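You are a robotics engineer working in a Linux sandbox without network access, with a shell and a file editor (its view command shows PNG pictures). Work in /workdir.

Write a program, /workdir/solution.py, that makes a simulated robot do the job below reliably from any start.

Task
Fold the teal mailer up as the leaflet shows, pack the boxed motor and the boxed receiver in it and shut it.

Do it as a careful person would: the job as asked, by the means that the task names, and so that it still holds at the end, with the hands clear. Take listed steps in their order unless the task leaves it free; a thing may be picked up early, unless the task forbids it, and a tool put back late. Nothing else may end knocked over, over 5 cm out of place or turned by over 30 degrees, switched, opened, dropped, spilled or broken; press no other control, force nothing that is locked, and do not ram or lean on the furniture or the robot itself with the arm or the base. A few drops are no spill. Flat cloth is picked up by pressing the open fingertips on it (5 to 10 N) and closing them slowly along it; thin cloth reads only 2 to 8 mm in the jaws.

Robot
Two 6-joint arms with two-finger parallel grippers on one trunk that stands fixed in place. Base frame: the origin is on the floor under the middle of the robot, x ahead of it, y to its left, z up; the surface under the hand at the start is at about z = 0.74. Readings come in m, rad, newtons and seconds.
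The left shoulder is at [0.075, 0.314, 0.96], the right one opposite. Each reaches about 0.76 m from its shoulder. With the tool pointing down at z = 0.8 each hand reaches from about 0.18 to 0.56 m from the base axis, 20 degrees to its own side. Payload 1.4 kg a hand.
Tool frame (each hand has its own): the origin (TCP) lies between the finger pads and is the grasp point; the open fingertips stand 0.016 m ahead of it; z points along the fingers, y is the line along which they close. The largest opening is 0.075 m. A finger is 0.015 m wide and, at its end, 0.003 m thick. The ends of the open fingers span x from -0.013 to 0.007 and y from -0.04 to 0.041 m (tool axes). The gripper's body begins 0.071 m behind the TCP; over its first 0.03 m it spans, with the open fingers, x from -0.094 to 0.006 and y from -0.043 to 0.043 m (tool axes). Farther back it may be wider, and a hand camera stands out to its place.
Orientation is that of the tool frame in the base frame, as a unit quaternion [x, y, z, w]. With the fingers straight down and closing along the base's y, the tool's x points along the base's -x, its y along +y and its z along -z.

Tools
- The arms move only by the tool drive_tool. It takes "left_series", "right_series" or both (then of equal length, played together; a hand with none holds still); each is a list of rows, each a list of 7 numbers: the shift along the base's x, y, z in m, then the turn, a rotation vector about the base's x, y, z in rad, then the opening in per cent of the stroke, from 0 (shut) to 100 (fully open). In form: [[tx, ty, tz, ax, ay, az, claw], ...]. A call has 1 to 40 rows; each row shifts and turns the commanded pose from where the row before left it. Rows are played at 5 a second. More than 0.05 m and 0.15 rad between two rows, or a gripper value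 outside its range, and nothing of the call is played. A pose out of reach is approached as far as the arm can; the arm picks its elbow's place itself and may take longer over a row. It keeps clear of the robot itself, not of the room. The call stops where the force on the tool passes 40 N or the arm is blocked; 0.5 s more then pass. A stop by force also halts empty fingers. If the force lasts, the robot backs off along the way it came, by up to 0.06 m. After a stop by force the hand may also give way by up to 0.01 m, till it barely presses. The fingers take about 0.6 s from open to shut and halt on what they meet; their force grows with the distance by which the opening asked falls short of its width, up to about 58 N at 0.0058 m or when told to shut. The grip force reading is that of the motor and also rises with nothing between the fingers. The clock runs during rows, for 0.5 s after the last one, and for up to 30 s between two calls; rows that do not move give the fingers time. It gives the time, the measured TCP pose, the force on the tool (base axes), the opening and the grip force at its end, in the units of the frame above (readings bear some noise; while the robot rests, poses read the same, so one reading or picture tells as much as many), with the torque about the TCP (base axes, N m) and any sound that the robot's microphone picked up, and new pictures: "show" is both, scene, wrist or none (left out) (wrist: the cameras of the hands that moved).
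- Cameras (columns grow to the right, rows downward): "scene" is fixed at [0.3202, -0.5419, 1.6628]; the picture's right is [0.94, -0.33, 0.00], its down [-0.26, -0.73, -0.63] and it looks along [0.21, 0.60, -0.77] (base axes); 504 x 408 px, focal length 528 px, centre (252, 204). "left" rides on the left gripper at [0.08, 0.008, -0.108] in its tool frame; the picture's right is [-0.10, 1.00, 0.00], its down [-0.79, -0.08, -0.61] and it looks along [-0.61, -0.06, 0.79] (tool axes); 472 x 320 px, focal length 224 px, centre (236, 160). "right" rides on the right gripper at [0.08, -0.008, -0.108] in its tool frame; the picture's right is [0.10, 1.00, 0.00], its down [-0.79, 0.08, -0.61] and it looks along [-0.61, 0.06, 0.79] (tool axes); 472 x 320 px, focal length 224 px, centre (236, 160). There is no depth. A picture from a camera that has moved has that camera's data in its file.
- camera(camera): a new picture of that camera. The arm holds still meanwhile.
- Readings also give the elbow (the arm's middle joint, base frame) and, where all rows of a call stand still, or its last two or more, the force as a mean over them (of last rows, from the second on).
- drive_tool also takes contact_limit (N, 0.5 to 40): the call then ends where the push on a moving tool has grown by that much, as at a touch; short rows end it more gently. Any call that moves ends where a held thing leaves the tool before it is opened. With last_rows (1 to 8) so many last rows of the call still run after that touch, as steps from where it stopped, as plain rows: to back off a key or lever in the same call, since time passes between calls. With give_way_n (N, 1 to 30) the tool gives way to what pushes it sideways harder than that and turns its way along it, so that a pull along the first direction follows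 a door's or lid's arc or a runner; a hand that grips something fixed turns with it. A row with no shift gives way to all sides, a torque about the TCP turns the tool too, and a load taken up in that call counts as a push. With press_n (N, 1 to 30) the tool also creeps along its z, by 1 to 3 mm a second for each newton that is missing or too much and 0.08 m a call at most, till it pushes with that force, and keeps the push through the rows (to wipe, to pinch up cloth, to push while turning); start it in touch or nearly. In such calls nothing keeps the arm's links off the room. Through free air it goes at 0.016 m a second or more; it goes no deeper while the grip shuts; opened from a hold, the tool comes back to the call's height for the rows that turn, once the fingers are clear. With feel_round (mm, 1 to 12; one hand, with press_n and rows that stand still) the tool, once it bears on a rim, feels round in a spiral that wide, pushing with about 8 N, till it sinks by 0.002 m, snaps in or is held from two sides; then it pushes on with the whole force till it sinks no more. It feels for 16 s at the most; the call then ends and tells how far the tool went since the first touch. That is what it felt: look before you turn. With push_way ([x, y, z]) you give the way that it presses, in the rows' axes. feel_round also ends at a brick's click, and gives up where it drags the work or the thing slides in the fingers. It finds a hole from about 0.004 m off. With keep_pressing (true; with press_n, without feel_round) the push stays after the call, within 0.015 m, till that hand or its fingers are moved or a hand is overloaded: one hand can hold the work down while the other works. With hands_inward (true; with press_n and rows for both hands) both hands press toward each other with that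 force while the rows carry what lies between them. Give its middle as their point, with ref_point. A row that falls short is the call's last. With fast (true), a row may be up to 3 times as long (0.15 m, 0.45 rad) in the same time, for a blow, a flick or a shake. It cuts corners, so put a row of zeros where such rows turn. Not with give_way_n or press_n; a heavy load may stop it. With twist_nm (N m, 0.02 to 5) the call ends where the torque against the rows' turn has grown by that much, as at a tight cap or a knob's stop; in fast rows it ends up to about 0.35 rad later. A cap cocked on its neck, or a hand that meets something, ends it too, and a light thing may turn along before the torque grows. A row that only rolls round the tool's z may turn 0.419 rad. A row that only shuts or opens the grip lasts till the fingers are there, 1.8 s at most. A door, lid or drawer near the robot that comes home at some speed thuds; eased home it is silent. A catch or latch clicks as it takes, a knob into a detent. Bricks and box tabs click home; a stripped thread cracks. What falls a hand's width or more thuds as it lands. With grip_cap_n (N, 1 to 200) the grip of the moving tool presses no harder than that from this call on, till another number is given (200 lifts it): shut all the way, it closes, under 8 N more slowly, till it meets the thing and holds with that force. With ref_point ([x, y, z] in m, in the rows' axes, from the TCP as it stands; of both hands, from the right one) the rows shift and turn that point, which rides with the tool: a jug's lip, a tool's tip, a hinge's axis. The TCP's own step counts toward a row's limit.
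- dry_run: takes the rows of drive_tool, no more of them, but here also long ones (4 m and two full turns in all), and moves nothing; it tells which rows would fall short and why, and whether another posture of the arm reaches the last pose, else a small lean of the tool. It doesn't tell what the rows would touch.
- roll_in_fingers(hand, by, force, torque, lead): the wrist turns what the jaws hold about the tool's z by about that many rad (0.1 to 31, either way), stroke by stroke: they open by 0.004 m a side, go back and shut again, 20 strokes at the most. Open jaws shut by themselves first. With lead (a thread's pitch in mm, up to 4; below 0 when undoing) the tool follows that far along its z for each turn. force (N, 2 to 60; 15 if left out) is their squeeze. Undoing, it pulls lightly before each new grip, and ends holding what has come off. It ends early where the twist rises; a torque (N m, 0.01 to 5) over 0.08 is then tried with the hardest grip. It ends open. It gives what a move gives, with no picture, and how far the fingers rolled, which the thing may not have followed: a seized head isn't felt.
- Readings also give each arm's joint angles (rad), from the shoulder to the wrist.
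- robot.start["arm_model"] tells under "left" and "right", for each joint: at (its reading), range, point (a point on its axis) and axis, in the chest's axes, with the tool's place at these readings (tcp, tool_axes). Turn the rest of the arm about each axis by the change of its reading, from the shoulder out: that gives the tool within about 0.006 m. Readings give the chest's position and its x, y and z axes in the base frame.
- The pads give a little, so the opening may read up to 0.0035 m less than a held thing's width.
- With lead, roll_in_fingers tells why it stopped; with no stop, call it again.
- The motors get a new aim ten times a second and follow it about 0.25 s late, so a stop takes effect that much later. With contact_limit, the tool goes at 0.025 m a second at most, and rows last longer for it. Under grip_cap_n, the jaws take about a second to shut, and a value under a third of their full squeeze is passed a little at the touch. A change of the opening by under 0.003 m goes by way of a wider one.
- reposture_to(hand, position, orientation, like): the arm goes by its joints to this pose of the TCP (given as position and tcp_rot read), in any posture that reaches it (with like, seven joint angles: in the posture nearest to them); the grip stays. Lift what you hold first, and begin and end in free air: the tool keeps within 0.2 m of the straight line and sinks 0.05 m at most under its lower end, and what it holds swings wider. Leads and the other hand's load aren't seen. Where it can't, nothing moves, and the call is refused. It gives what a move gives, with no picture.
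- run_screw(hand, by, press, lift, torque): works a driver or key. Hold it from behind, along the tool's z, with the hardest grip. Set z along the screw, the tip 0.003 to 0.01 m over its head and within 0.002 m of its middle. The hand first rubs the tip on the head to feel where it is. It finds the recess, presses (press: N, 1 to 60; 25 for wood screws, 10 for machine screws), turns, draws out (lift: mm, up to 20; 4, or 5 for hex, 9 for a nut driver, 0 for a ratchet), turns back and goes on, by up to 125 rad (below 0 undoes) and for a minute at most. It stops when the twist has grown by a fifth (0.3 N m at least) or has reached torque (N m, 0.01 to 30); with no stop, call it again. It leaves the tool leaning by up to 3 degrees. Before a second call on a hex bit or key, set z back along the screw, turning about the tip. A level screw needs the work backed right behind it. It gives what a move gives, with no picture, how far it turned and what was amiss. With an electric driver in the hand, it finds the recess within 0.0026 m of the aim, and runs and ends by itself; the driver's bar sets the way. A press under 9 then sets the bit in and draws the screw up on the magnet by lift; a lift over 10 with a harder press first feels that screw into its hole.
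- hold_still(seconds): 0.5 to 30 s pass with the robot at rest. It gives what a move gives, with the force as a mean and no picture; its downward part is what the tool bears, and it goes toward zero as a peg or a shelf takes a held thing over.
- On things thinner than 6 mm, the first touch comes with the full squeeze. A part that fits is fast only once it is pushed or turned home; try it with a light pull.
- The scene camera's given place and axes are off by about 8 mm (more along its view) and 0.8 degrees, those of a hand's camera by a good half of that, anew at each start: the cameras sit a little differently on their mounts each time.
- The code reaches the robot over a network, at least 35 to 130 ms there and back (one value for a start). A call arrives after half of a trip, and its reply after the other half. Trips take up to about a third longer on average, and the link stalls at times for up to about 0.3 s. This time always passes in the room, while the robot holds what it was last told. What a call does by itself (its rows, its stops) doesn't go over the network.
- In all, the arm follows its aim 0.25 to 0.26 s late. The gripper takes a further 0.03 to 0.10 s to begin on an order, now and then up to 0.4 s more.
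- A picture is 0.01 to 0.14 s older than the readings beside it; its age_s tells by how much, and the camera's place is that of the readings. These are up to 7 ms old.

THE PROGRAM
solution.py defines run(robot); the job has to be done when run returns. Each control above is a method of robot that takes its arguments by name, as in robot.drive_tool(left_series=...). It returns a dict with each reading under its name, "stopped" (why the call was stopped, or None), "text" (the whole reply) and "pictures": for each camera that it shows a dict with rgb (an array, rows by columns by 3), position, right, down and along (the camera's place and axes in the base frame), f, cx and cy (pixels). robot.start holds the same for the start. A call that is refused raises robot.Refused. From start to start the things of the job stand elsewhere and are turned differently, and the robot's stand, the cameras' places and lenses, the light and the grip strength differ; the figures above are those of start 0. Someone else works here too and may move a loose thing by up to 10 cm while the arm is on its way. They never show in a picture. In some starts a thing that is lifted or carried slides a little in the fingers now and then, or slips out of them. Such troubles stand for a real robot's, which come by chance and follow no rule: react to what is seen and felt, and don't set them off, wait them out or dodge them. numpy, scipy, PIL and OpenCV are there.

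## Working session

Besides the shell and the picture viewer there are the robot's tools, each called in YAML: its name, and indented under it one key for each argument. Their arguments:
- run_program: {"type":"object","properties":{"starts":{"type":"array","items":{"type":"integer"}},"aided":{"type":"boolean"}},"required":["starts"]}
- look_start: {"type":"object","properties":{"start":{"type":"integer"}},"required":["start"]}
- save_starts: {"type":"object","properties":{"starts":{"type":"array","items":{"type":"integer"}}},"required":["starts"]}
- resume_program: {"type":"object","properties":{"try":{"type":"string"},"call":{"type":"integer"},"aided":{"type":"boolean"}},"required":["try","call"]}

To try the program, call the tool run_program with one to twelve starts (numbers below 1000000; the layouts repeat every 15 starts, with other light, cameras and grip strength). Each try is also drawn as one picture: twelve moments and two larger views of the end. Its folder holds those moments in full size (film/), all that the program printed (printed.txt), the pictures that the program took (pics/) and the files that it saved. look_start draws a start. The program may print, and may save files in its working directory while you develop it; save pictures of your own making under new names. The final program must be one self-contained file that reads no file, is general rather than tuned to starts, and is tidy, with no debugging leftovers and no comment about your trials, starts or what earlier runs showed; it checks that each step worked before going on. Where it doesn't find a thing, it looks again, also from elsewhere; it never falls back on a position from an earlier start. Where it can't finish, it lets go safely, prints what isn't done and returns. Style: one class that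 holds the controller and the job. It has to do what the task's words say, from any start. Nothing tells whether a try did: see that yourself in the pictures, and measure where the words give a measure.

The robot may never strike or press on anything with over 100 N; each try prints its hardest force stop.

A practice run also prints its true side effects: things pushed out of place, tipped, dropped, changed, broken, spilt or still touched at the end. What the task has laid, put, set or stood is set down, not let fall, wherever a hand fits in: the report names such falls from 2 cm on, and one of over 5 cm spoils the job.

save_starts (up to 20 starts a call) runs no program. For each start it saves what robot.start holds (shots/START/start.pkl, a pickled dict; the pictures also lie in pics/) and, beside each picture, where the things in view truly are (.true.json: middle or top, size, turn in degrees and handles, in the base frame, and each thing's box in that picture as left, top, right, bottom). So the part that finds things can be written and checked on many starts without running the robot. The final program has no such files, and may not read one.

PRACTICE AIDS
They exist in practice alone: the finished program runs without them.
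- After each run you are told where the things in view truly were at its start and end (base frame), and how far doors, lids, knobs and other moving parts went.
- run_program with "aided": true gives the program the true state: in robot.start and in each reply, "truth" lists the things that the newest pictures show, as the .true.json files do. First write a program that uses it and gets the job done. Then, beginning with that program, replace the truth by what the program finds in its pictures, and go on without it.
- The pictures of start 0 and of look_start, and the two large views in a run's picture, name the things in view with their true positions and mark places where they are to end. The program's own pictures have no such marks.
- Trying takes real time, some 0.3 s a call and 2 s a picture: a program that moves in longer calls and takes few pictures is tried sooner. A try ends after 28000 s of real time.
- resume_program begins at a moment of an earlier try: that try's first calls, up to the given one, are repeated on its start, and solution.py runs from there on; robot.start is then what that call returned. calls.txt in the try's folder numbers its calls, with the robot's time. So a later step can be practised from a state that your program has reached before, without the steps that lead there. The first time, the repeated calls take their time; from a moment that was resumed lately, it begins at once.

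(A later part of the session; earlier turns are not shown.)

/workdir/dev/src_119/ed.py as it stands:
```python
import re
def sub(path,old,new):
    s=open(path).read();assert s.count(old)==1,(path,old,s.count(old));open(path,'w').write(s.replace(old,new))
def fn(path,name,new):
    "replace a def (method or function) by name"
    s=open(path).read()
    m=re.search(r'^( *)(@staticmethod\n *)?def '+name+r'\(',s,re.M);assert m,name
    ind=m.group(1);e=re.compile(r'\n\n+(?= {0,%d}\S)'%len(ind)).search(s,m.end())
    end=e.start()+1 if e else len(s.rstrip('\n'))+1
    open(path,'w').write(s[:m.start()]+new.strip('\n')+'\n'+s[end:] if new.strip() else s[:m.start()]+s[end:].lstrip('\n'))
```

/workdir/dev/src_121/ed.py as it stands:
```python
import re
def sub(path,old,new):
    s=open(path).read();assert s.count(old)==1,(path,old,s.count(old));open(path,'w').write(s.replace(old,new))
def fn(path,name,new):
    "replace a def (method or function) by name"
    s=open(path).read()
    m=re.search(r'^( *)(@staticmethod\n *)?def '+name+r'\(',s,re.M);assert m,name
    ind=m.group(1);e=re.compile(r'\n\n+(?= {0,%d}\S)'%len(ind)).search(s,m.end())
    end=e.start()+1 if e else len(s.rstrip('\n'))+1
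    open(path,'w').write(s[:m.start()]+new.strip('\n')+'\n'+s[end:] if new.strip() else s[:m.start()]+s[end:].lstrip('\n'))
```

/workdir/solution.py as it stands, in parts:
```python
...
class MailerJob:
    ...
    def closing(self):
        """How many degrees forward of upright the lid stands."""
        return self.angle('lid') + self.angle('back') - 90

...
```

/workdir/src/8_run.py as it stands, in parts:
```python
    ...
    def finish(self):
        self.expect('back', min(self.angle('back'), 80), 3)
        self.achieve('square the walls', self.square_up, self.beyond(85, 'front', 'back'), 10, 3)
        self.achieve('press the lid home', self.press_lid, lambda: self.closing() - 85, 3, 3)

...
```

```bash
cd /workdir; grep -n "" runs/123_start153/log.txt | sed -n '/lock the right wall/,/lock the left wall 1/p' | cut -c1-260 | head -70; for r in runs/12[23]_start*; do echo $r $(grep -E "TRY (press the lid|square)" $r/log.txt | sed 's/.*TRY//' | tr '\n' ';') $(grep "END+30" $r/log.txt | grep -oE "(front|back|lid)=[-0-9.]+"); done
```

```text
91:304 TRY lock the right wall 0 margin 25.3
92:304 MARK right t=601
93:309 LOOK [-1] 0.69/172 [408.5  -0.4] -89.5 d [ 0.  -3.3] front=73~6(78) back=79(79) lid=-21(-22) Rfe=90(89) Rbe=90(89) Ro=90(90) Rt=90(82) Ri=90(98) Lfe=93 Lbe=85 Lo=38(35)
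94:313 (90, 75, 10) [0.42, 0.003, 0.742] -89.0 front=77.8 back=78.6 Rfe=89.2 Rbe=89.2 Ro=89.5 Rt=81.8 Ri=98.6 Lfe=103.8 Lbe=104.9 Lo=93.0 Lt=79.1 Li=11.5
95:315 (88, 90, 60) [0.42, 0.002, 0.741] -89.0 front=77.8 Rfe=89.2 Rbe=89.2 Ro=89.5 Rt=81.7 Ri=98.7 Lfe=98.6 Lbe=98.6 Lo=91.3 Lt=82.3 Li=73.9
96:320 stroked 4 4 10 [79.2 -6.8 15.9] 9.00 False [0.421, 0.0, 0.741] -90.0 front=77.8 back=78.5 Rfe=89.2 Rbe=89.2 Ro=89.5 Rt=81.5 Ri=98.9 Lfe=90.0 Lbe=90.0 Lo=90.4 Lt=71.7 Li=108.4
97:321   l [82.  -9.5  6.7] e [  3.6 -11.5  -9.3] F [ 0.7 -0.1  3. ] w18 stopped in row 6 (left hand): the force on the tool passed its limit at 40 N (the readings are from after the stop); the commanded pose is now the measured one
98:321 TROUBLE lock the left wall an arm was stopped on its way 
99:334 LOOK [1, -1] 0.70/284 [408.2   1.2] -89.8 d [-0.2  1.6] front=71~4 back=78 lid=-21(-22) Rfe=90(89) Rbe=90(89) Ro=90(89) Rt=90(81) Ri=90(99) Lfe=93~8(89) Lbe=85~8(89) Lo=91(90) Lt=91~8(73) Li=60~8(106)
100:334 TRY lock the left wall 0 margin -98.0
101:339 LOOK [-1] 0.51/126 [415.9 -11.4] -90.9 d [  7.7 -12.6] front=71~4(78) back=78(78) lid=-22(-22) Rfe=90(89) Rbe=90(89) Ro=90(90) Rt=90(81) Ri=90(100) Lfe=93~8(89) Lbe=86~8 Lo=91 Lt=91~8(73) Li=60~8(106)
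102:343 (90, 75, 10) [0.42, 0.002, 0.742] -89.0 front=77.8 back=78.1 Rfe=89.2 Rbe=89.2 Ro=89.5 Rt=80.9 Ri=99.5 Lfe=89.3 Lbe=89.3 Lo=89.6 Lt=73.4 Li=105.6
103:345 (88, 90, 60) [0.42, 0.002, 0.742] -89.0 front=77.8 back=78.1 Rfe=89.2 Rbe=89.2 Ro=89.5 Rt=80.9 Ri=99.5 Lfe=89.3 Lbe=89.3 Lo=89.6 Lt=73.4 Li=105.6
104:350 stroked 4 4 10 [80.5 -4.7  4.7] 10.30 False [0.42, 0.002, 0.741] -89.0 front=77.8 back=78.0 Rfe=89.2 Rbe=89.2 Ro=89.5 Rt=80.3 Ri=100.1 Lfe=89.9 Lbe=89.9 Lo=90.4 Lt=76.7 Li=103.6
105:354 stroked 4 6 14 [78.8  0.3 23.4] 9.10 False [0.42, 0.001, 0.741] -90.0 front=77.8 back=77.9 Rfe=89.2 Rbe=89.2 Ro=89.5 Rt=80.3 Ri=100.0 Lfe=90.1 Lbe=90.1 Lo=90.4 Lt=75.1 Li=105.2
106:358 stroked 13 200 5 [81.6 -7.8  5.9] 13.20 False [0.42, 0.001, 0.741] -90.0 front=77.8 back=77.9 Rfe=89.2 Rbe=89.2 Ro=89.5 Rt=80.3 Ri=100.1 Lfe=89.3 Lbe=89.3 Lo=89.6 Lt=75.5 Li=104.7
107:362 stroked 12 200 5 [80.8 -8.3  6.1] 12.20 False [0.42, 0.001, 0.741] -89.0 front=77.8 back=77.8 Rfe=89.2 Rbe=89.2 Ro=89.5 Rt=80.3 Ri=100.1 Lfe=89.3 Lbe=89.3 Lo=89.6 Lt=75.7 Li=104.5
108:366 stroked 11 200 5 [80.1 -4.4  6.6] 11.30 False [0.42, 0.001, 0.741] -89.0 front=77.8 back=77.8 Rfe=89.2 Rbe=89.2 Ro=89.5 Rt=80.3 Ri=100.1 Lfe=89.3 Lbe=89.3 Lo=89.6 Lt=78.2 Li=102.1
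109:370 stroked 10 200 5 [80.  -7.9  5.7] 10.50 False [0.421, 0.001, 0.741] -90.0 front=77.8 back=77.7 Rfe=89.2 Rbe=89.2 Ro=89.5 Rt=80.2 Ri=100.2 Lfe=89.5 Lbe=89.5 Lo=90.0 Lt=74.7 Li=105.5
110:374 stroked 4 9 19 [80.9 -6.3 16.7] 8.90 False [0.421, 0.001, 0.741] -90.0 front=77.8 back=77.6 Rfe=89.2 Rbe=89.2 Ro=89.5 Rt=80.1 Ri=100.3 Lfe=90.1 Lbe=90.1 Lo=90.4 Lt=74.0 Li=106.2
111:378 stroked 4 4 10 [78.7 -0.7  9.3] 9.80 False [0.421, 0.001, 0.741] -90.0 front=77.8 back=77.6 Rfe=89.2 Rbe=89.2 Ro=89.5 Rt=80.0 Ri=100.4 Lfe=89.9 Lbe=89.9 Lo=90.4 Lt=75.6 Li=104.7
112:382 stroked 4 6 14 [78.8 -5.7  3.6] 9.60 False [0.421, 0.001, 0.741] -90.0 front=77.8 back=77.5 Rfe=89.2 Rbe=89.2 Ro=89.5 Rt=79.7 Ri=100.6 Lfe=89.9 Lbe=89.9 Lo=90.4 Lt=76.6 Li=103.7
113:386 stroked 13 200 5 [80.5 -7.4  5.7] 12.60 False [0.421, 0.001, 0.741] -90.0 front=77.8 back=77.5 Rfe=89.2 Rbe=89.2 Ro=89.5 Rt=79.7 Ri=100.6 Lfe=89.3 Lbe=89.3 Lo=89.6 Lt=75.6 Li=104.6
114:390 stroked 12 200 5 [80.3 -6.   6.1] 11.60 False [0.421, 0.001, 0.741] -90.0 front=77.8 back=77.4 Rfe=89.2 Rbe=89.2 Ro=89.5 Rt=79.7 Ri=100.6 Lfe=89.2 Lbe=89.2 Lo=89.6 Lt=77.9 Li=102.4
115:394 stroked 11 200 5 [79.4 -4.4  5.9] 11.10 False [0.42, 0.001, 0.741] -90.0 front=77.8 back=77.4 Rfe=89.2 Rbe=89.2 Ro=89.5 Rt=79.7 Ri=100.7 Lfe=89.3 Lbe=89.3 Lo=89.7 Lt=76.5 Li=103.8
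116:398 stroked 10 200 5 [78.9  0.6 10.7] 10.10 False [0.42, 0.001, 0.741] -90.0 front=77.8 back=77.3 Rfe=89.2 Rbe=89.2 Ro=89.5 Rt=79.7 Ri=100.7 Lfe=89.9 Lbe=89.9 Lo=90.4 Lt=75.3 Li=105.0
117:402 stroked 4 9 19 [79.7 -7.4  1.1] 9.80 False [0.421, 0.0, 0.741] -90.0 front=77.8 back=77.2 Rfe=89.2 Rbe=89.2 Ro=89.5 Rt=79.4 Ri=101.0 Lfe=90.0 Lbe=90.0 Lo=90.4 Lt=76.7 Li=103.6
118:405 open [0.421, 0.0, 0.742] -90.0 front=77.8 back=77.2 Rfe=89.2 Rbe=89.2 Ro=89.5 Rt=79.5 Ri=100.8 Lfe=89.3 Lbe=89.3 Lo=89.6 Lt=74.4 Li=104.6
119:408 LOOK [-1] 0.70/101 [408.4  -4.3] -88.6 d [ 0.2 -5.5] front=71~4(78) back=78(77) lid=-21(-22) Rfe=90(89) Rbe=90(89) Ro=90(90) Rt=90(80) Ri=90(101) Lfe=93~8(89) Lbe=86~8 Lo=48~6 Lt=48~4(74) Li=64~4(105)
120:412 (90, 75, 10) [0.42, 0.0, 0.742] -90.0 front=77.8 back=77.0 Rfe=89.2 Rbe=89.2 Ro=89.5 Rt=79.6 Ri=100.8 Lfe=89.3 Lbe=89.3 Lo=89.6 Lt=74.4 Li=104.6
121:414 (88, 90, 60) [0.42, 0.0, 0.742] -90.0 front=77.8 back=77.0 Rfe=89.2 Rbe=89.2 Ro=89.5 Rt=79.6 Ri=100.8 Lfe=89.3 Lbe=89.3 Lo=89.6 Lt=74.4 Li=104.6
122:419 stroked 4 4 10 [81.6 -2.8  7. ] 10.30 False [0.421, 0.0, 0.741] -90.0 front=77.7 back=70.8 Rfe=89.2 Rbe=89.2 Ro=89.5 Rt=79.4 Ri=101.0 Lfe=90.0 Lbe=90.0 Lo=90.4 Lt=76.9 Li=103.4
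123:423 stroked 4 6 14 [82.3 -7.4  3.8] 10.00 False [0.421, -0.001, 0.741] -90.0 front=77.7 back=68.3 Rfe=89.2 Rbe=89.2 Ro=89.5 Rt=79.3 Ri=101.1 Lfe=89.9 Lbe=89.9 Lo=90.4 Lt=79.0 Li=101.4
124:427 stroked 13 200 5 [84.7 -8.4  6.1] 12.40 False [0.421, -0.001, 0.741] -90.0 front=77.7 back=66.9 Rfe=89.2 Rbe=89.2 Ro=89.5 Rt=79.4 Ri=101.0 Lfe=89.3 Lbe=89.2 Lo=89.6 Lt=75.3 Li=105.0
125:431 stroked 12 200 5 [84.2 -7.9  6.1] 11.60 False [0.421, -0.001, 0.741] -90.0 front=77.7 back=66.6 Rfe=89.2 Rbe=89.2 Ro=89.5 Rt=79.4 Ri=101.0 Lfe=89.3 Lbe=89.2 Lo=89.6 Lt=75.4 Li=104.9
126:435 stroked 11 200 5 [83.2 -5.7  6.2] 10.70 False [0.421, -0.001, 0.741] -90.0 front=77.7 back=66.3 Rfe=89.2 Rbe=89.2 Ro=89.5 Rt=79.5 Ri=100.9 Lfe=89.8 Lbe=89.9 Lo=90.4 Lt=75.1 Li=105.1
127:439 stroked 10 200 5 [82.2 -1.1 10.1] 10.40 False [0.421, -0.002, 0.741] -90.0 front=77.7 back=66.0 Rfe=89.2 Rbe=89.2 Ro=89.5 Rt=79.6 Ri=100.8 Lfe=90.0 Lbe=90.0 Lo=90.4 Lt=75.4 Li=104.8
128:442   l [82.4 -4.8  2.6] e [  1.2  -6.8 -10.4] F [  1.2  -2.3 -12.6] w10 heard: click GAP 35
129:443 stroked 4 9 19 [82.4 -4.8  2.6] 9.70 True [0.421, -0.002, 0.741] -90.0 front=77.7 back=65.7 Rfe=89.2 Rbe=89.2 Ro=89.5 Rt=79.5 Ri=100.9 Lfe=89.9 Lbe=89.9 Lo=90.4 Lt=80.8 Li=99.6
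130:446 open [0.421, -0.002, 0.741] -90.0 front=77.7 back=65.7 Rfe=89.2 Rbe=89.2 Ro=89.5 Rt=79.5 Ri=100.9 Lfe=89.2 Lbe=89.1 Lo=89.4 Lt=78.7 Li=100.4
131:448 LOOK [-1] 0.66/143 [412.9  -2.9] -89.3 d [4.5 1.4] front=79(78) back=65 lid=-21 Rfe=90(89) Rbe=90(89) Ro=90(90) Rt=90(80) Ri=90(101) Lfe=93~8(89) Lbe=86~8(89) Lo=88~3(89) Lt=82~4(79) Li=97~4(100)
132:451 pressed [0.421, -0.002, 0.741] -90.0 front=77.7 Rfe=89.2 Rbe=89.1 Ro=89.5 Rt=79.5 Ri=100.9 Lfe=89.2 Lbe=89.1 Lo=89.5 Lt=80.4 Li=98.8
133:461 LOOK [1, -1] 0.62/312 [419.    2.3] -90.3 d [-3.   2.3] front=79 back=66 lid=-21 Rfe=90(89) Rbe=90(89) Ro=90(89) Rt=90(79) Ri=90(100) Lfe=93~8(89) Lbe=88~6(89) Lo=93(89) Lt=87~4(81) Li=92~4(98)
134:461 TRY lock the left wall 1 margin 32.2
runs/122_start139
runs/122_start142 square the walls 0 margin 2.8; front=91.3 back=89.2 lid=93.4
runs/122_start143 square the walls 0 margin 2.6; front=91.3 back=89.2 lid=93.3
runs/122_start144 square the walls 0 margin 2.4; front=91.3 back=89.0 lid=89.8
runs/122_start145 square the walls 0 margin 2.7; front=91.3 back=89.2 lid=93.1
runs/122_start146 square the walls 0 margin 2.6; front=91.3 back=89.2 lid=93.3
runs/122_start147 square the walls 0 margin 2.4; front=91.3 back=89.1 lid=90.8
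runs/122_start210
runs/122_start211 square the walls 0 margin 2.1; front=91.3 back=89.1 lid=92.4
runs/122_start212 square the walls 0 margin 2.1; front=91.3 back=89.2 lid=93.4
runs/123_start139 square the walls 0 margin 2.0; front=91.3 back=89.1 lid=92.5
runs/123_start148 square the walls 0 margin 3.1; front=91.3 back=89.1 lid=90.1
runs/123_start149 square the walls 0 margin 2.5; front=91.3 back=89.2 lid=93.4
runs/123_start151 square the walls 0 margin 2.6; front=91.3 back=89.3 lid=93.5
runs/123_start152 square the walls 0 margin 3.3; front=91.3 back=89.1 lid=86.8
runs/123_start153
runs/123_start154 square the walls 0 margin 2.0; front=91.3 back=89.2 lid=93.4
runs/123_start210 square the walls 0 margin 2.8; front=91.3 back=89.1 lid=89.4
```

```bash
cd /workdir/src; python3 - <<'E'
from ed import *
sub('8_run.py',"lambda: self.closing() - 85, 3, 3)","lambda: self.closing() - 88, 6, 3)")
E
./mk.py final; python3 ../dev/lint.py ../solution.py | grep -v unused; awk 'length>120' ../solution.py; cp ../solution.py ../dev/final_124.py; rm -rf ../dev/src_124; cp -r . ../dev/src_124; wc ../solution.py; grep -n "truth\|self.log\|peek\|#D" ../solution.py | head
```

```text
  2185  13721 118771 ../solution.py
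```

run_program:
  starts: [315,316,317,318,319,320,321,322,323,324]

```text
start 315: the program ran to its end; ended at 1376 s after 646 calls; force stops 0; side effects: none; picture: runs/124_start315/film.png
truly, at the start (base frame, m): teal mailer middle [0.445, 0.081, 0.741], turned -65.0 degrees; boxed motor middle [0.509, 0.268, 0.75], turned 137.0 degrees; teal mailer inside top [0.449, 0.082, 0.743], turned -65.0 degrees; boxed receiver middle [0.626, -0.143, 0.748], turned 17.0 degrees; guard post middle [0.44, -0.46, 0.784], turned -90.0 degrees; guard post middle [0.44, -0.505, 0.784], turned -90.0 degrees; guard post middle [0.44, -0.415, 0.784], turned -90.0 degrees; red thumb nut middle [0.366, -0.455, 0.747], turned -90.0 degrees; stubby aerial middle [0.368, 0.61, 0.761], turned -90.0 degrees; brass spacer block middle [0.366, -0.535, 0.746], turned -87.0 degrees; pink drone battery middle [0.37, 0.52, 0.753], turned -93.0 degrees; red thumb nut middle [0.366, -0.403, 0.747], turned -90.0 degrees; purple thumb nut middle [0.368, 0.663, 0.748], turned -90.0 degrees; yellow push-on propeller middle [0.498, 0.508, 0.748], turned -39.0 degrees; load cell middle [0.366, -0.696, 0.753], turned -90.0 degrees; red push-on propeller middle [0.498, 0.633, 0.748], turned -70.0 degrees
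truly, at the end (base frame, m): teal mailer middle [0.282, -0.013, 0.777], turned -89.0 degrees; boxed motor middle [0.304, 0.025, 0.767], turned 1.0 degrees; teal mailer inside top [0.286, -0.013, 0.775], turned -89.0 degrees; boxed receiver middle [0.306, -0.045, 0.762], turned 91.0 degrees; teal mailer right lid wing middle [0.391, -0.083, 0.782], turned to 91.5 degrees (shut 90.0, open 0.0); teal mailer tuck flap middle [0.429, -0.011, 0.812], turned to 76.5 degrees (shut 90.0, open 0.0); teal mailer right wall top middle [0.33, -0.093, 0.811], turned to 79.6 degrees (shut 90.0, open 0.0); teal mailer left lid wing middle [0.389, 0.058, 0.782], turned to 96.1 degrees (shut 90.0, open 0.0); teal mailer left wall top middle [0.328, 0.068, 0.811], turned to 80.5 degrees (shut 90.0, open 0.0); teal mailer right front ear middle [0.289, -0.093, 0.823], turned to 89.1 degrees (shut 90.0, open 0.0); teal mailer right outer wall middle [0.306, -0.096, 0.794], turned to 89.3 degrees (shut 90.0, open 0.0); teal mailer right inner wall middle [0.308, -0.089, 0.795], turned to 99.6 degrees (shut 90.0, open 0.0); teal mailer right back ear middle [0.336, -0.092, 0.761], turned to 88.9 degrees (shut 90.0, open 0.0); teal mailer lid middle [0.401, -0.012, 0.765], turned to 33.3 degrees (shut 90.0, open 0.0); teal mailer left front ear middle [0.287, 0.068, 0.823], turned to 89.1 degrees (shut 90.0, open 0.0); teal mailer left outer wall middle [0.305, 0.071, 0.794], turned to 89.3 degrees (shut 90.0, open 0.0)
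truly, parts that move: teal mailer left front ear turns from 90 (shut) to 0 (open) degrees: 0 at the start, -4.8 to 157.6 on the way, 89.1 at the end; teal mailer left inner wall turns from 90 (shut) to 0 (open) degrees: -0 at the start, -0 to 111.8 on the way, 98.7 at the end; teal mailer left wall top turns from 90 (shut) to 0 (open) degrees: -0 at the start, -0 to 85.8 on the way, 80.5 at the end; teal mailer left outer wall turns from 90 (shut) to 0 (open) degrees: 0 at the start, 0 to 92.2 on the way, 89.3 at the end; teal mailer left back ear turns from 90 (shut) to 0 (open) degrees: 0 at the start, 0 to 148.3 on the way, 88.9 at the end; teal mailer front wall turns from 90 (shut) to 0 (open) degrees: -0 at the start, -0 to 137.1 on the way, 74.5 at the end; teal mailer right front ear turns from 90 (shut) to 0 (open) degrees: -0 at the start, -4.8 to 157.3 on the way, 89.1 at the end; teal mailer back wall turns from 90 (shut) to 0 (open) degrees: -0 at the start, -0 to 98.8 on the way, 54 at the end
While trying to fold the tuck flap: the fingers missed the tuck flap.
The lid does not go in: a hand is held up.
While trying to tuck the lid in: the mailer is not as it should be.
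Stopped: the mailer is not as it should be. Not done: shut the lid; square the mailer

start 316: the program ran to its end; ended at 981 s after 465 calls; force stops 0; side effects: none; picture: runs/124_start316/film.png
truly, at the start (base frame, m): teal mailer middle [0.394, -0.004, 0.741], turned -110.0 degrees; boxed motor middle [0.531, 0.111, 0.75], turned 156.0 degrees; teal mailer inside top [0.398, -0.006, 0.743], turned -110.0 degrees; boxed receiver middle [0.397, -0.266, 0.748], turned -132.0 degrees; teal mailer right inner wall middle [0.335, -0.169, 0.741], turned to -0.0 degrees (shut 90.0, open 0.0); teal mailer right wall top middle [0.346, -0.14, 0.741], turned to -0.0 degrees (shut 90.0, open 0.0); teal mailer right outer wall middle [0.356, -0.11, 0.741], turned to -0.0 degrees (shut 90.0, open 0.0); pink drone battery middle [0.32, 0.42, 0.753], turned -93.0 degrees; stubby aerial middle [0.318, 0.51, 0.761], turned -90.0 degrees; teal mailer right back ear middle [0.428, -0.122, 0.741], turned to 0.0 degrees (shut 90.0, open 0.0); teal mailer right front ear middle [0.294, -0.074, 0.741], turned to -0.0 degrees (shut 90.0, open 0.0); purple thumb nut middle [0.318, 0.563, 0.748], turned -90.0 degrees; teal mailer right lid wing middle [0.498, -0.14, 0.741], turned to 0.0 degrees (shut 90.0, open 0.0); yellow push-on propeller middle [0.448, 0.408, 0.748], turned -39.0 degrees; teal mailer back wall middle [0.463, -0.029, 0.741], turned to -0.0 degrees (shut 90.0, open 0.0); red push-on propeller middle [0.448, 0.533, 0.748], turned -70.0 degrees
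truly, at the end (base frame, m): teal mailer right wall top middle [0.423, -0.09, 0.799], turned to 85.4 degrees (shut 90.0, open 0.0); teal mailer left wall top middle [0.395, 0.068, 0.799], turned to 86.4 degrees (shut 90.0, open 0.0); teal mailer right outer wall middle [0.424, -0.093, 0.77], turned to 89.5 degrees (shut 90.0, open 0.0); teal mailer right lid wing middle [0.426, -0.082, 0.776], turned to 88.9 degrees (shut 90.0, open 0.0); teal mailer right inner wall middle [0.423, -0.086, 0.771], turned to 93.8 degrees (shut 90.0, open 0.0); teal mailer left lid wing middle [0.401, 0.059, 0.776], turned to 95.4 degrees (shut 90.0, open 0.0); teal mailer left outer wall middle [0.395, 0.071, 0.77], turned to 89.5 degrees (shut 90.0, open 0.0); teal mailer left inner wall middle [0.396, 0.064, 0.771], turned to 92.8 degrees (shut 90.0, open 0.0); teal mailer lid middle [0.412, -0.011, 0.796], turned to 93.4 degrees (shut 90.0, open 0.0); teal mailer back wall middle [0.453, -0.003, 0.77], turned to 89.2 degrees (shut 90.0, open 0.0); teal mailer front wall middle [0.366, -0.019, 0.77], turned to 91.3 degrees (shut 90.0, open 0.0); yellow push-on propeller middle [0.448, 0.408, 0.748], turned -39.0 degrees; yellow push-on propeller middle [0.574, 0.412, 0.748], turned -8.0 degrees; leaflet middle [0.761, -0.017, 0.873], turned -99.0 degrees; pink drone battery middle [0.32, 0.42, 0.753], turned -93.0 degrees; guard post middle [0.39, -0.515, 0.784], turned -90.0 degrees
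truly, parts that move: teal mailer right inner wall turns from 90 (shut) to 0 (open) degrees: -0 at the start, -0 to 112 on the way, 93.8 at the end; teal mailer right wall top turns from 90 (shut) to 0 (open) degrees: -0 at the start, -0 to 90.7 on the way, 85.4 at the end; teal mailer right outer wall turns from 90 (shut) to 0 (open) degrees: -0 at the start, -0.1 to 90.5 on the way, 89.5 at the end; teal mailer right back ear turns from 90 (shut) to 0 (open) degrees: 0 at the start, 0 to 142.6 on the way, 89.3 at the end; teal mailer right front ear turns from 90 (shut) to 0 (open) degrees: -0 at the start, -6.6 to 160.9 on the way, 89.4 at the end; teal mailer right lid wing turns from 90 (shut) to 0 (open) degrees: 0 at the start, 0 to 152.3 on the way, 88.9 at the end; teal mailer back wall turns from 90 (shut) to 0 (open) degrees: -0 at the start, -0 to 99 on the way, 89.2 at the end; teal mailer left front ear turns from 90 (shut) to 0 (open) degrees: -0 at the start, -6.6 to 155.1 on the way, 89.4 at the end
The mailer is folded, packed and shut.

start 317: the program ran to its end; ended at 1106 s after 481 calls; force stops 0; side effects: none; picture: runs/124_start317/film.png
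truly, at the start (base frame, m): teal mailer middle [0.474, 0.051, 0.741], turned -51.0 degrees; boxed motor middle [0.395, 0.311, 0.75], turned 159.0 degrees; teal mailer inside top [0.477, 0.054, 0.743], turned -51.0 degrees; boxed receiver middle [0.536, -0.211, 0.748], turned 97.0 degrees; red thumb nut middle [0.416, -0.405, 0.747], turned -90.0 degrees; brass spacer block middle [0.416, -0.485, 0.746], turned -87.0 degrees; red thumb nut middle [0.416, -0.353, 0.747], turned -90.0 degrees; guard post middle [0.49, -0.455, 0.784], turned -90.0 degrees; guard post middle [0.49, -0.41, 0.784], turned -90.0 degrees; guard post middle [0.49, -0.365, 0.784], turned -90.0 degrees; pink drone battery middle [0.42, 0.57, 0.753], turned -93.0 degrees; load cell middle [0.416, -0.646, 0.753], turned -90.0 degrees; stubby aerial middle [0.418, 0.66, 0.761], turned -90.0 degrees; purple thumb nut middle [0.418, 0.713, 0.748], turned -90.0 degrees; yellow push-on propeller middle [0.548, 0.558, 0.748], turned -39.0 degrees; guard ring middle [0.634, -0.417, 0.748], turned 0.0 degrees
truly, at the end (base frame, m): teal mailer right wall top middle [0.428, -0.08, 0.799], turned to 86.5 degrees (shut 90.0, open 0.0); teal mailer left wall top middle [0.4, 0.078, 0.799], turned to 87.6 degrees (shut 90.0, open 0.0); teal mailer right outer wall middle [0.429, -0.084, 0.77], turned to 89.5 degrees (shut 90.0, open 0.0); teal mailer right inner wall middle [0.427, -0.077, 0.771], turned to 92.7 degrees (shut 90.0, open 0.0); teal mailer left lid wing middle [0.407, 0.071, 0.776], turned to 88.9 degrees (shut 90.0, open 0.0); teal mailer left outer wall middle [0.4, 0.081, 0.77], turned to 89.5 degrees (shut 90.0, open 0.0); teal mailer left inner wall middle [0.401, 0.074, 0.771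], turned to 91.6 degrees (shut 90.0, open 0.0); teal mailer lid middle [0.418, -0.001, 0.796], turned to 95.5 degrees (shut 90.0, open 0.0); teal mailer back wall middle [0.459, 0.007, 0.77], turned to 87.5 degrees (shut 90.0, open 0.0); teal mailer front wall middle [0.371, -0.009, 0.77], turned to 91.2 degrees (shut 90.0, open 0.0); guard post middle [0.49, -0.365, 0.784], turned -90.0 degrees; red thumb nut middle [0.416, -0.353, 0.747], turned -90.0 degrees; guard post middle [0.49, -0.41, 0.784], turned -90.0 degrees; red thumb nut middle [0.416, -0.405, 0.747], turned -90.0 degrees; guard post middle [0.49, -0.455, 0.784], turned -90.0 degrees; guard ring middle [0.634, -0.417, 0.748], turned 0.0 degrees
truly, parts that move: teal mailer left inner wall turns from 90 (shut) to 0 (open) degrees: -0 at the start, -0 to 108.5 on the way, 91.6 at the end; teal mailer left wall top turns from 90 (shut) to 0 (open) degrees: -0 at the start, -0 to 89.6 on the way, 87.6 at the end; teal mailer left outer wall turns from 90 (shut) to 0 (open) degrees: -0 at the start, -0 to 91.3 on the way, 89.5 at the end; teal mailer left front ear turns from 90 (shut) to 0 (open) degrees: -0 at the start, -6.7 to 158.5 on the way, 89.3 at the end; teal mailer left back ear turns from 90 (shut) to 0 (open) degrees: 0 at the start, 0 to 150 on the way, 89.3 at the end; teal mailer right front ear turns from 90 (shut) to 0 (open) degrees: -0 at the start, -6.7 to 159.7 on the way, 89.4 at the end; teal mailer front wall turns from 90 (shut) to 0 (open) degrees: 0 at the start, 0 to 138 on the way, 91.2 at the end; teal mailer left lid wing turns from 90 (shut) to 0 (open) degrees: 0 at the start, 0 to 149.3 on the way, 88.9 at the end
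The mailer is folded, packed and shut.

start 318: the program ran to its end; ended at 1012 s after 459 calls; force stops 0; side effects: none; picture: runs/124_start318/film.png
truly, at the start (base frame, m): teal mailer middle [0.452, -0.034, 0.741], turned -96.0 degrees; boxed motor middle [0.39, 0.242, 0.75], turned 45.0 degrees; teal mailer inside top [0.456, -0.034, 0.743], turned -96.0 degrees; boxed receiver middle [0.404, -0.3, 0.748], turned 23.0 degrees; pink drone battery middle [0.37, 0.42, 0.753], turned -93.0 degrees; stubby aerial middle [0.368, 0.51, 0.761], turned -90.0 degrees; teal mailer right front ear middle [0.371, -0.125, 0.741], turned to -0.0 degrees (shut 90.0, open 0.0); teal mailer right inner wall middle [0.434, -0.208, 0.741], turned to -0.0 degrees (shut 90.0, open 0.0); teal mailer right wall top middle [0.437, -0.177, 0.741], turned to -0.0 degrees (shut 90.0, open 0.0); teal mailer right outer wall middle [0.441, -0.145, 0.741], turned to -0.0 degrees (shut 90.0, open 0.0); purple thumb nut middle [0.368, 0.563, 0.748], turned -90.0 degrees; teal mailer front wall middle [0.379, -0.026, 0.741], turned to 0.0 degrees (shut 90.0, open 0.0); teal mailer right back ear middle [0.513, -0.139, 0.741], turned to 0.0 degrees (shut 90.0, open 0.0); yellow push-on propeller middle [0.498, 0.408, 0.748], turned -39.0 degrees; red push-on propeller middle [0.498, 0.533, 0.748], turned -70.0 degrees; teal mailer back wall middle [0.524, -0.041, 0.741], turned to -0.0 degrees (shut 90.0, open 0.0)
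truly, at the end (base frame, m): teal mailer right wall top middle [0.422, -0.065, 0.799], turned to 87.5 degrees (shut 90.0, open 0.0); teal mailer left wall top middle [0.403, 0.095, 0.799], turned to 88.0 degrees (shut 90.0, open 0.0); teal mailer right outer wall middle [0.423, -0.068, 0.77], turned to 89.5 degrees (shut 90.0, open 0.0); teal mailer right inner wall middle [0.422, -0.061, 0.771], turned to 91.8 degrees (shut 90.0, open 0.0); teal mailer left lid wing middle [0.41, 0.086, 0.776], turned to 92.2 degrees (shut 90.0, open 0.0); teal mailer left outer wall middle [0.403, 0.098, 0.77], turned to 89.5 degrees (shut 90.0, open 0.0); teal mailer left inner wall middle [0.403, 0.091, 0.771], turned to 91.3 degrees (shut 90.0, open 0.0); teal mailer lid middle [0.417, 0.016, 0.796], turned to 95.7 degrees (shut 90.0, open 0.0); teal mailer back wall middle [0.458, 0.021, 0.77], turned to 87.4 degrees (shut 90.0, open 0.0); teal mailer front wall middle [0.369, 0.01, 0.77], turned to 91.2 degrees (shut 90.0, open 0.0); yellow push-on propeller middle [0.498, 0.408, 0.748], turned -39.0 degrees; pink drone battery middle [0.37, 0.42, 0.753], turned -93.0 degrees; leaflet middle [0.787, -0.122, 0.873], turned -95.0 degrees; stubby aerial middle [0.368, 0.51, 0.761], turned -90.0 degrees; guard post middle [0.44, -0.515, 0.784], turned -90.0 degrees; red push-on propeller middle [0.498, 0.533, 0.748], turned -70.0 degrees
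truly, parts that move: teal mailer right front ear turns from 90 (shut) to 0 (open) degrees: -0 at the start, -7.7 to 162.6 on the way, 89.3 at the end; teal mailer right inner wall turns from 90 (shut) to 0 (open) degrees: -0 at the start, -0 to 111.4 on the way, 91.8 at the end; teal mailer right wall top turns from 90 (shut) to 0 (open) degrees: -0 at the start, -0 to 90.7 on the way, 87.5 at the end; teal mailer right outer wall turns from 90 (shut) to 0 (open) degrees: -0 at the start, -0.1 to 90.5 on the way, 89.5 at the end; teal mailer front wall turns from 90 (shut) to 0 (open) degrees: 0 at the start, 0 to 138.5 on the way, 91.2 at the end; teal mailer right back ear turns from 90 (shut) to 0 (open) degrees: 0 at the start, 0 to 144.5 on the way, 89.3 at the end; teal mailer back wall turns from 90 (shut) to 0 (open) degrees: -0 at the start, -0 to 98.9 on the way, 87.4 at the end; teal mailer left front ear turns from 90 (shut) to 0 (open) degrees: -0 at the start, -7.7 to 152.4 on the way, 89.3 at the end
The mailer is folded, packed and shut.

start 319: the program ran to its end; ended at 1082 s after 501 calls; force stops 0; side effects: none; picture: runs/124_start319/film.png
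truly, at the start (base frame, m): teal mailer middle [0.492, -0.094, 0.741], turned -33.0 degrees; boxed motor middle [0.445, 0.208, 0.75], turned -13.0 degrees; teal mailer inside top [0.494, -0.091, 0.743], turned -33.0 degrees; boxed receiver middle [0.5, -0.455, 0.748], turned -89.0 degrees; teal mailer left inner wall middle [0.346, 0.002, 0.741], turned to -0.0 degrees (shut 90.0, open 0.0); teal mailer left wall top middle [0.372, -0.015, 0.741], turned to -0.0 degrees (shut 90.0, open 0.0); teal mailer left outer wall middle [0.398, -0.032, 0.741], turned to -0.0 degrees (shut 90.0, open 0.0); teal mailer left front ear middle [0.37, -0.099, 0.741], turned to -0.0 degrees (shut 90.0, open 0.0); teal mailer left back ear middle [0.449, 0.02, 0.741], turned to 0.0 degrees (shut 90.0, open 0.0); red thumb nut middle [0.366, -0.553, 0.747], turned -90.0 degrees; red thumb nut middle [0.366, -0.605, 0.747], turned -90.0 degrees; teal mailer left lid wing middle [0.494, 0.077, 0.741], turned to 0.0 degrees (shut 90.0, open 0.0); guard post middle [0.44, -0.565, 0.784], turned -90.0 degrees; guard post middle [0.44, -0.61, 0.784], turned -90.0 degrees; brass spacer block middle [0.366, -0.685, 0.746], turned -87.0 degrees; teal mailer front wall middle [0.452, -0.155, 0.741], turned to 0.0 degrees (shut 90.0, open 0.0)
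truly, at the end (base frame, m): teal mailer right wall top middle [0.428, -0.083, 0.799], turned to 86.9 degrees (shut 90.0, open 0.0); teal mailer left wall top middle [0.408, 0.076, 0.799], turned to 87.9 degrees (shut 90.0, open 0.0); teal mailer right outer wall middle [0.429, -0.086, 0.77], turned to 89.5 degrees (shut 90.0, open 0.0); teal mailer right lid wing middle [0.432, -0.073, 0.776], turned to 93.9 degrees (shut 90.0, open 0.0); teal mailer right inner wall middle [0.428, -0.079, 0.771], turned to 92.4 degrees (shut 90.0, open 0.0); teal mailer left lid wing middle [0.414, 0.069, 0.776], turned to 88.9 degrees (shut 90.0, open 0.0); teal mailer left outer wall middle [0.407, 0.08, 0.77], turned to 89.5 degrees (shut 90.0, open 0.0); teal mailer left inner wall middle [0.408, 0.073, 0.771], turned to 91.4 degrees (shut 90.0, open 0.0); teal mailer lid middle [0.422, -0.003, 0.796], turned to 95.3 degrees (shut 90.0, open 0.0); teal mailer back wall middle [0.463, 0.003, 0.77], turned to 87.8 degrees (shut 90.0, open 0.0); teal mailer tuck flap middle [0.378, -0.008, 0.769], turned to 83.9 degrees (shut 90.0, open 0.0); teal mailer front wall middle [0.374, -0.009, 0.77], turned to 91.2 degrees (shut 90.0, open 0.0); pink drone battery middle [0.37, 0.37, 0.753], turned -93.0 degrees; yellow push-on propeller middle [0.624, 0.362, 0.748], turned -8.0 degrees; stubby aerial middle [0.368, 0.46, 0.761], turned -90.0 degrees; leaflet middle [0.837, -0.11, 0.873], turned -90.0 degrees
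truly, parts that move: teal mailer left inner wall turns from 90 (shut) to 0 (open) degrees: -0 at the start, -0 to 111.1 on the way, 91.4 at the end; teal mailer left wall top turns from 90 (shut) to 0 (open) degrees: -0 at the start, -0 to 90 on the way, 87.9 at the end; teal mailer left outer wall turns from 90 (shut) to 0 (open) degrees: -0 at the start, -0 to 91.5 on the way, 89.5 at the end; teal mailer left front ear turns from 90 (shut) to 0 (open) degrees: -0 at the start, -5.9 to 155.6 on the way, 89.3 at the end; teal mailer left back ear turns from 90 (shut) to 0 (open) degrees: 0 at the start, 0 to 151.6 on the way, 89.3 at the end; teal mailer left lid wing turns from 90 (shut) to 0 (open) degrees: 0 at the start, 0 to 149.8 on the way, 88.9 at the end; teal mailer front wall turns from 90 (shut) to 0 (open) degrees: 0 at the start, 0 to 137.6 on the way, 91.2 at the end; teal mailer right front ear turns from 90 (shut) to 0 (open) degrees: -0 at the start, -5.9 to 161.5 on the way, 89.4 at the end
The mailer is folded, packed and shut.

start 320: the program ran to its end; ended at 940 s after 434 calls; force stops 0; side effects: none; picture: runs/124_start320/film.png
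truly, at the start (base frame, m): teal mailer middle [0.387, 0.044, 0.741], turned -79.0 degrees; boxed motor middle [0.518, 0.308, 0.75], turned -123.0 degrees; teal mailer inside top [0.391, 0.045, 0.743], turned -79.0 degrees; boxed receiver middle [0.304, -0.157, 0.748], turned 91.0 degrees; teal mailer right front ear middle [0.336, -0.067, 0.741], turned to -0.0 degrees (shut 90.0, open 0.0); teal mailer front wall middle [0.316, 0.03, 0.741], turned to 0.0 degrees (shut 90.0, open 0.0); teal mailer right outer wall middle [0.408, -0.066, 0.741], turned to -0.0 degrees (shut 90.0, open 0.0); teal mailer right wall top middle [0.414, -0.097, 0.741], turned to -0.0 degrees (shut 90.0, open 0.0); teal mailer right inner wall middle [0.42, -0.128, 0.741], turned to -0.0 degrees (shut 90.0, open 0.0); teal mailer left front ear middle [0.298, 0.128, 0.741], turned to -0.0 degrees (shut 90.0, open 0.0); pink drone battery middle [0.32, 0.57, 0.753], turned -93.0 degrees; teal mailer right back ear middle [0.476, -0.04, 0.741], turned to 0.0 degrees (shut 90.0, open 0.0); stubby aerial middle [0.318, 0.66, 0.761], turned -90.0 degrees; teal mailer back wall middle [0.459, 0.058, 0.741], turned to -0.0 degrees (shut 90.0, open 0.0); teal mailer left outer wall middle [0.366, 0.154, 0.741], turned to -0.0 degrees (shut 90.0, open 0.0); teal mailer left wall top middle [0.36, 0.185, 0.741], turned to -0.0 degrees (shut 90.0, open 0.0)
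truly, at the end (base frame, m): teal mailer right wall top middle [0.406, -0.08, 0.799], turned to 87.4 degrees (shut 90.0, open 0.0); teal mailer left wall top middle [0.379, 0.079, 0.799], turned to 87.6 degrees (shut 90.0, open 0.0); teal mailer right outer wall middle [0.406, -0.083, 0.77], turned to 89.5 degrees (shut 90.0, open 0.0); teal mailer right lid wing middle [0.408, -0.071, 0.776], turned to 88.9 degrees (shut 90.0, open 0.0); teal mailer right inner wall middle [0.405, -0.076, 0.771], turned to 91.8 degrees (shut 90.0, open 0.0); teal mailer left lid wing middle [0.385, 0.071, 0.776], turned to 89.7 degrees (shut 90.0, open 0.0); teal mailer left outer wall middle [0.379, 0.082, 0.77], turned to 89.5 degrees (shut 90.0, open 0.0); teal mailer left inner wall middle [0.38, 0.075, 0.771], turned to 91.7 degrees (shut 90.0, open 0.0); teal mailer lid middle [0.395, 0.0, 0.796], turned to 93.4 degrees (shut 90.0, open 0.0); teal mailer back wall middle [0.437, 0.007, 0.77], turned to 89.2 degrees (shut 90.0, open 0.0); teal mailer front wall middle [0.349, -0.008, 0.77], turned to 91.3 degrees (shut 90.0, open 0.0); guard post middle [0.39, -0.365, 0.784], turned -90.0 degrees; red thumb nut middle [0.316, -0.353, 0.747], turned -90.0 degrees; guard post middle [0.39, -0.41, 0.784], turned -90.0 degrees; leaflet middle [0.753, 0.196, 0.873], turned -73.0 degrees; guard ring middle [0.534, -0.417, 0.748], turned 0.0 degrees
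truly, parts that move: teal mailer right front ear turns from 90 (shut) to 0 (open) degrees: -0 at the start, -6.1 to 157.2 on the way, 89.4 at the end; teal mailer front wall turns from 90 (shut) to 0 (open) degrees: 0 at the start, 0 to 137.7 on the way, 91.3 at the end; teal mailer right outer wall turns from 90 (shut) to 0 (open) degrees: -0 at the start, -0.1 to 90.4 on the way, 89.5 at the end; teal mailer right wall top turns from 90 (shut) to 0 (open) degrees: -0 at the start, -0 to 91.1 on the way, 87.4 at the end; teal mailer right inner wall turns from 90 (shut) to 0 (open) degrees: -0 at the start, -0 to 110.5 on the way, 91.8 at the end; teal mailer left front ear turns from 90 (shut) to 0 (open) degrees: -0 at the start, -6.1 to 159.4 on the way, 89.4 at the end; teal mailer right back ear turns from 90 (shut) to 0 (open) degrees: 0 at the start, 0 to 147.7 on the way, 89.3 at the end; teal mailer back wall turns from 90 (shut) to 0 (open) degrees: -0 at the start, -0 to 98.8 on the way, 89.2 at the end
The mailer is folded, packed and shut.

start 321: the program ran to its end; ended at 1001 s after 481 calls; force stops 1, the hardest at 40 N; side effects: none; picture: runs/124_start321/film.png
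truly, at the start (base frame, m): teal mailer middle [0.404, -0.028, 0.741], turned -74.0 degrees; boxed motor middle [0.315, 0.216, 0.75], turned -140.0 degrees; teal mailer inside top [0.408, -0.026, 0.743], turned -74.0 degrees; boxed receiver middle [0.361, -0.377, 0.748], turned -51.0 degrees; teal mailer right front ear middle [0.363, -0.143, 0.741], turned to -0.0 degrees (shut 90.0, open 0.0); teal mailer right outer wall middle [0.436, -0.135, 0.741], turned to -0.0 degrees (shut 90.0, open 0.0); teal mailer right wall top middle [0.444, -0.166, 0.741], turned to -0.0 degrees (shut 90.0, open 0.0); teal mailer right inner wall middle [0.453, -0.195, 0.741], turned to -0.0 degrees (shut 90.0, open 0.0); teal mailer front wall middle [0.334, -0.048, 0.741], turned to 0.0 degrees (shut 90.0, open 0.0); teal mailer left front ear middle [0.308, 0.047, 0.741], turned to -0.0 degrees (shut 90.0, open 0.0); teal mailer right back ear middle [0.5, -0.103, 0.741], turned to 0.0 degrees (shut 90.0, open 0.0); teal mailer left wall top middle [0.364, 0.111, 0.741], turned to -0.0 degrees (shut 90.0, open 0.0); teal mailer left inner wall middle [0.355, 0.14, 0.741], turned to -0.0 degrees (shut 90.0, open 0.0); teal mailer left outer wall middle [0.373, 0.08, 0.741], turned to -0.0 degrees (shut 90.0, open 0.0); teal mailer back wall middle [0.475, -0.007, 0.741], turned to -0.0 degrees (shut 90.0, open 0.0); teal mailer left back ear middle [0.445, 0.087, 0.741], turned to 0.0 degrees (shut 90.0, open 0.0)
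truly, at the end (base frame, m): teal mailer middle [0.409, -0.033, 0.742], turned -85.0 degrees; boxed motor middle [0.315, 0.216, 0.75], turned -140.0 degrees; teal mailer inside top [0.413, -0.032, 0.743], turned -85.0 degrees; boxed receiver middle [0.361, -0.377, 0.748], turned -51.0 degrees; teal mailer right wall top middle [0.42, -0.152, 0.789], turned to 16.6 degrees (shut 90.0, open 0.0); teal mailer right inner wall middle [0.418, -0.128, 0.803], turned to 89.6 degrees (shut 90.0, open 0.0); teal mailer left inner wall middle [0.394, 0.139, 0.76], turned to 0.7 degrees (shut 90.0, open 0.0); teal mailer left wall top middle [0.397, 0.109, 0.753], turned to 0.3 degrees (shut 90.0, open 0.0); teal mailer right front ear middle [0.379, -0.116, 0.774], turned to 90.2 degrees (shut 90.0, open 0.0); teal mailer right outer wall middle [0.419, -0.134, 0.764], turned to 51.6 degrees (shut 90.0, open 0.0); teal mailer left front ear middle [0.365, 0.043, 0.774], turned to 91.5 degrees (shut 90.0, open 0.0); teal mailer left outer wall middle [0.399, 0.078, 0.747], turned to 11.4 degrees (shut 90.0, open 0.0); teal mailer left back ear middle [0.45, 0.057, 0.774], turned to 72.8 degrees (shut 90.0, open 0.0); teal mailer right back ear middle [0.464, -0.11, 0.774], turned to 85.3 degrees (shut 90.0, open 0.0); teal mailer left lid wing middle [0.522, 0.07, 0.799], turned to -0.0 degrees (shut 90.0, open 0.0); teal mailer right lid wing middle [0.539, -0.114, 0.799], turned to 0.0 degrees (shut 90.0, open 0.0)
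truly, parts that move: teal mailer right front ear turns from 90 (shut) to 0 (open) degrees: -0 at the start, -7 to 160.9 on the way, 90.2 at the end; teal mailer right outer wall turns from 90 (shut) to 0 (open) degrees: -0 at the start, -0.1 to 90.4 on the way, 51.6 at the end; teal mailer right wall top turns from 90 (shut) to 0 (open) degrees: -0 at the start, -9.2 to 92.1 on the way, 16.6 at the end; teal mailer right inner wall turns from 90 (shut) to 0 (open) degrees: -0 at the start, -0 to 148.7 on the way, 89.6 at the end; teal mailer front wall turns from 90 (shut) to 0 (open) degrees: 0 at the start, 0 to 138.1 on the way, 66.3 at the end; teal mailer left front ear turns from 90 (shut) to 0 (open) degrees: -0 at the start, -7 to 153.7 on the way, 91.5 at the end; teal mailer right back ear turns from 90 (shut) to 0 (open) degrees: 0 at the start, 0 to 143.6 on the way, 85.3 at the end; teal mailer left wall top turns from 90 (shut) to 0 (open) degrees: -0 at the start, -0 to 7.3 on the way, 0.3 at the end
While trying to lock the right wall: an arm was stopped on its way.
Stopped: could not lock the right wall. Not done: lock the side walls; pack the boxes; fold the wings and the tuck flap; shut the lid; square the mailer

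start 322: the program ran to its end; ended at 971 s after 436 calls; force stops 0; side effects: none; picture: runs/124_start322/film.png
truly, at the start (base frame, m): teal mailer middle [0.314, 0.066, 0.741], turned -102.0 degrees; boxed motor middle [0.53, 0.301, 0.75], turned -30.0 degrees; teal mailer inside top [0.317, 0.065, 0.743], turned -102.0 degrees; boxed receiver middle [0.543, -0.215, 0.748], turned -90.0 degrees; guard post middle [0.34, -0.46, 0.784], turned -90.0 degrees; guard post middle [0.34, -0.505, 0.784], turned -90.0 degrees; guard post middle [0.34, -0.415, 0.784], turned -90.0 degrees; stubby aerial middle [0.268, 0.61, 0.761], turned -90.0 degrees; pink drone battery middle [0.27, 0.52, 0.753], turned -93.0 degrees; red thumb nut middle [0.266, -0.455, 0.747], turned -90.0 degrees; purple thumb nut middle [0.268, 0.663, 0.748], turned -90.0 degrees; brass spacer block middle [0.266, -0.535, 0.746], turned -87.0 degrees; red thumb nut middle [0.266, -0.403, 0.747], turned -90.0 degrees; yellow push-on propeller middle [0.398, 0.508, 0.748], turned -39.0 degrees; guard ring middle [0.484, -0.467, 0.748], turned 0.0 degrees; red push-on propeller middle [0.398, 0.633, 0.748], turned -70.0 degrees
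truly, at the end (base frame, m): teal mailer right wall top middle [0.416, -0.07, 0.799], turned to 88.4 degrees (shut 90.0, open 0.0); teal mailer left wall top middle [0.396, 0.089, 0.799], turned to 89.4 degrees (shut 90.0, open 0.0); teal mailer right outer wall middle [0.416, -0.073, 0.77], turned to 89.5 degrees (shut 90.0, open 0.0); teal mailer right lid wing middle [0.418, -0.06, 0.777], turned to 93.2 degrees (shut 90.0, open 0.0); teal mailer right inner wall middle [0.416, -0.066, 0.771], turned to 90.9 degrees (shut 90.0, open 0.0); teal mailer left lid wing middle [0.4, 0.08, 0.777], turned to 93.6 degrees (shut 90.0, open 0.0); teal mailer left outer wall middle [0.395, 0.093, 0.77], turned to 89.5 degrees (shut 90.0, open 0.0); teal mailer left inner wall middle [0.396, 0.086, 0.771], turned to 89.9 degrees (shut 90.0, open 0.0); teal mailer lid middle [0.408, 0.01, 0.797], turned to 92.4 degrees (shut 90.0, open 0.0); teal mailer back wall middle [0.45, 0.015, 0.77], turned to 89.1 degrees (shut 90.0, open 0.0); teal mailer front wall middle [0.362, 0.004, 0.77], turned to 91.3 degrees (shut 90.0, open 0.0); leaflet middle [0.738, 0.112, 0.873], turned -87.0 degrees; guard post middle [0.34, -0.415, 0.784], turned -90.0 degrees; guard ring middle [0.484, -0.467, 0.748], turned 0.0 degrees; guard post middle [0.34, -0.46, 0.784], turned -90.0 degrees; red thumb nut middle [0.266, -0.403, 0.747], turned -90.0 degrees
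truly, parts that move: teal mailer left front ear turns from 90 (shut) to 0 (open) degrees: -0 at the start, -8.4 to 157.7 on the way, 89.4 at the end; teal mailer left outer wall turns from 90 (shut) to 0 (open) degrees: -0 at the start, -0 to 91 on the way, 89.5 at the end; teal mailer left wall top turns from 90 (shut) to 0 (open) degrees: -0 at the start, -0 to 91.3 on the way, 89.4 at the end; teal mailer left inner wall turns from 90 (shut) to 0 (open) degrees: -0 at the start, -0 to 111.1 on the way, 89.9 at the end; teal mailer right inner wall turns from 90 (shut) to 0 (open) degrees: -0 at the start, -0 to 109.4 on the way, 90.9 at the end; teal mailer left back ear turns from 90 (shut) to 0 (open) degrees: 0 at the start, 0 to 149.1 on the way, 89.3 at the end; teal mailer right wall top turns from 90 (shut) to 0 (open) degrees: -0 at the start, -0 to 92.5 on the way, 88.4 at the end; teal mailer front wall turns from 90 (shut) to 0 (open) degrees: 0 at the start, 0 to 138.8 on the way, 91.3 at the end
The mailer is folded, packed and shut.

start 323: the program ran to its end; ended at 1211 s after 595 calls; force stops 0; side effects: none; picture: runs/124_start323/film.png
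truly, at the start (base frame, m): teal mailer middle [0.392, 0.039, 0.741], turned 8.0 degrees; boxed motor middle [0.281, 0.302, 0.75], turned -62.0 degrees; teal mailer inside top [0.392, 0.043, 0.743], turned 8.0 degrees; boxed receiver middle [0.402, -0.234, 0.748], turned -151.0 degrees; teal mailer lid middle [0.372, 0.182, 0.741], turned to -0.0 degrees (shut 90.0, open 0.0); teal mailer left front ear middle [0.304, -0.045, 0.741], turned to -0.0 degrees (shut 90.0, open 0.0); teal mailer back wall middle [0.382, 0.112, 0.741], turned to -0.0 degrees (shut 90.0, open 0.0); teal mailer tuck flap middle [0.363, 0.249, 0.741], turned to -0.0 degrees (shut 90.0, open 0.0); teal mailer left lid wing middle [0.281, 0.169, 0.741], turned to 0.0 degrees (shut 90.0, open 0.0); teal mailer front wall middle [0.402, -0.033, 0.741], turned to 0.0 degrees (shut 90.0, open 0.0); teal mailer left back ear middle [0.284, 0.096, 0.741], turned to 0.0 degrees (shut 90.0, open 0.0); teal mailer right lid wing middle [0.464, 0.195, 0.741], turned to 0.0 degrees (shut 90.0, open 0.0); teal mailer left outer wall middle [0.281, 0.023, 0.741], turned to -0.0 degrees (shut 90.0, open 0.0); teal mailer left wall top middle [0.25, 0.019, 0.741], turned to -0.0 degrees (shut 90.0, open 0.0); teal mailer right back ear middle [0.48, 0.124, 0.741], turned to 0.0 degrees (shut 90.0, open 0.0); teal mailer left inner wall middle [0.219, 0.015, 0.741], turned to -0.0 degrees (shut 90.0, open 0.0)
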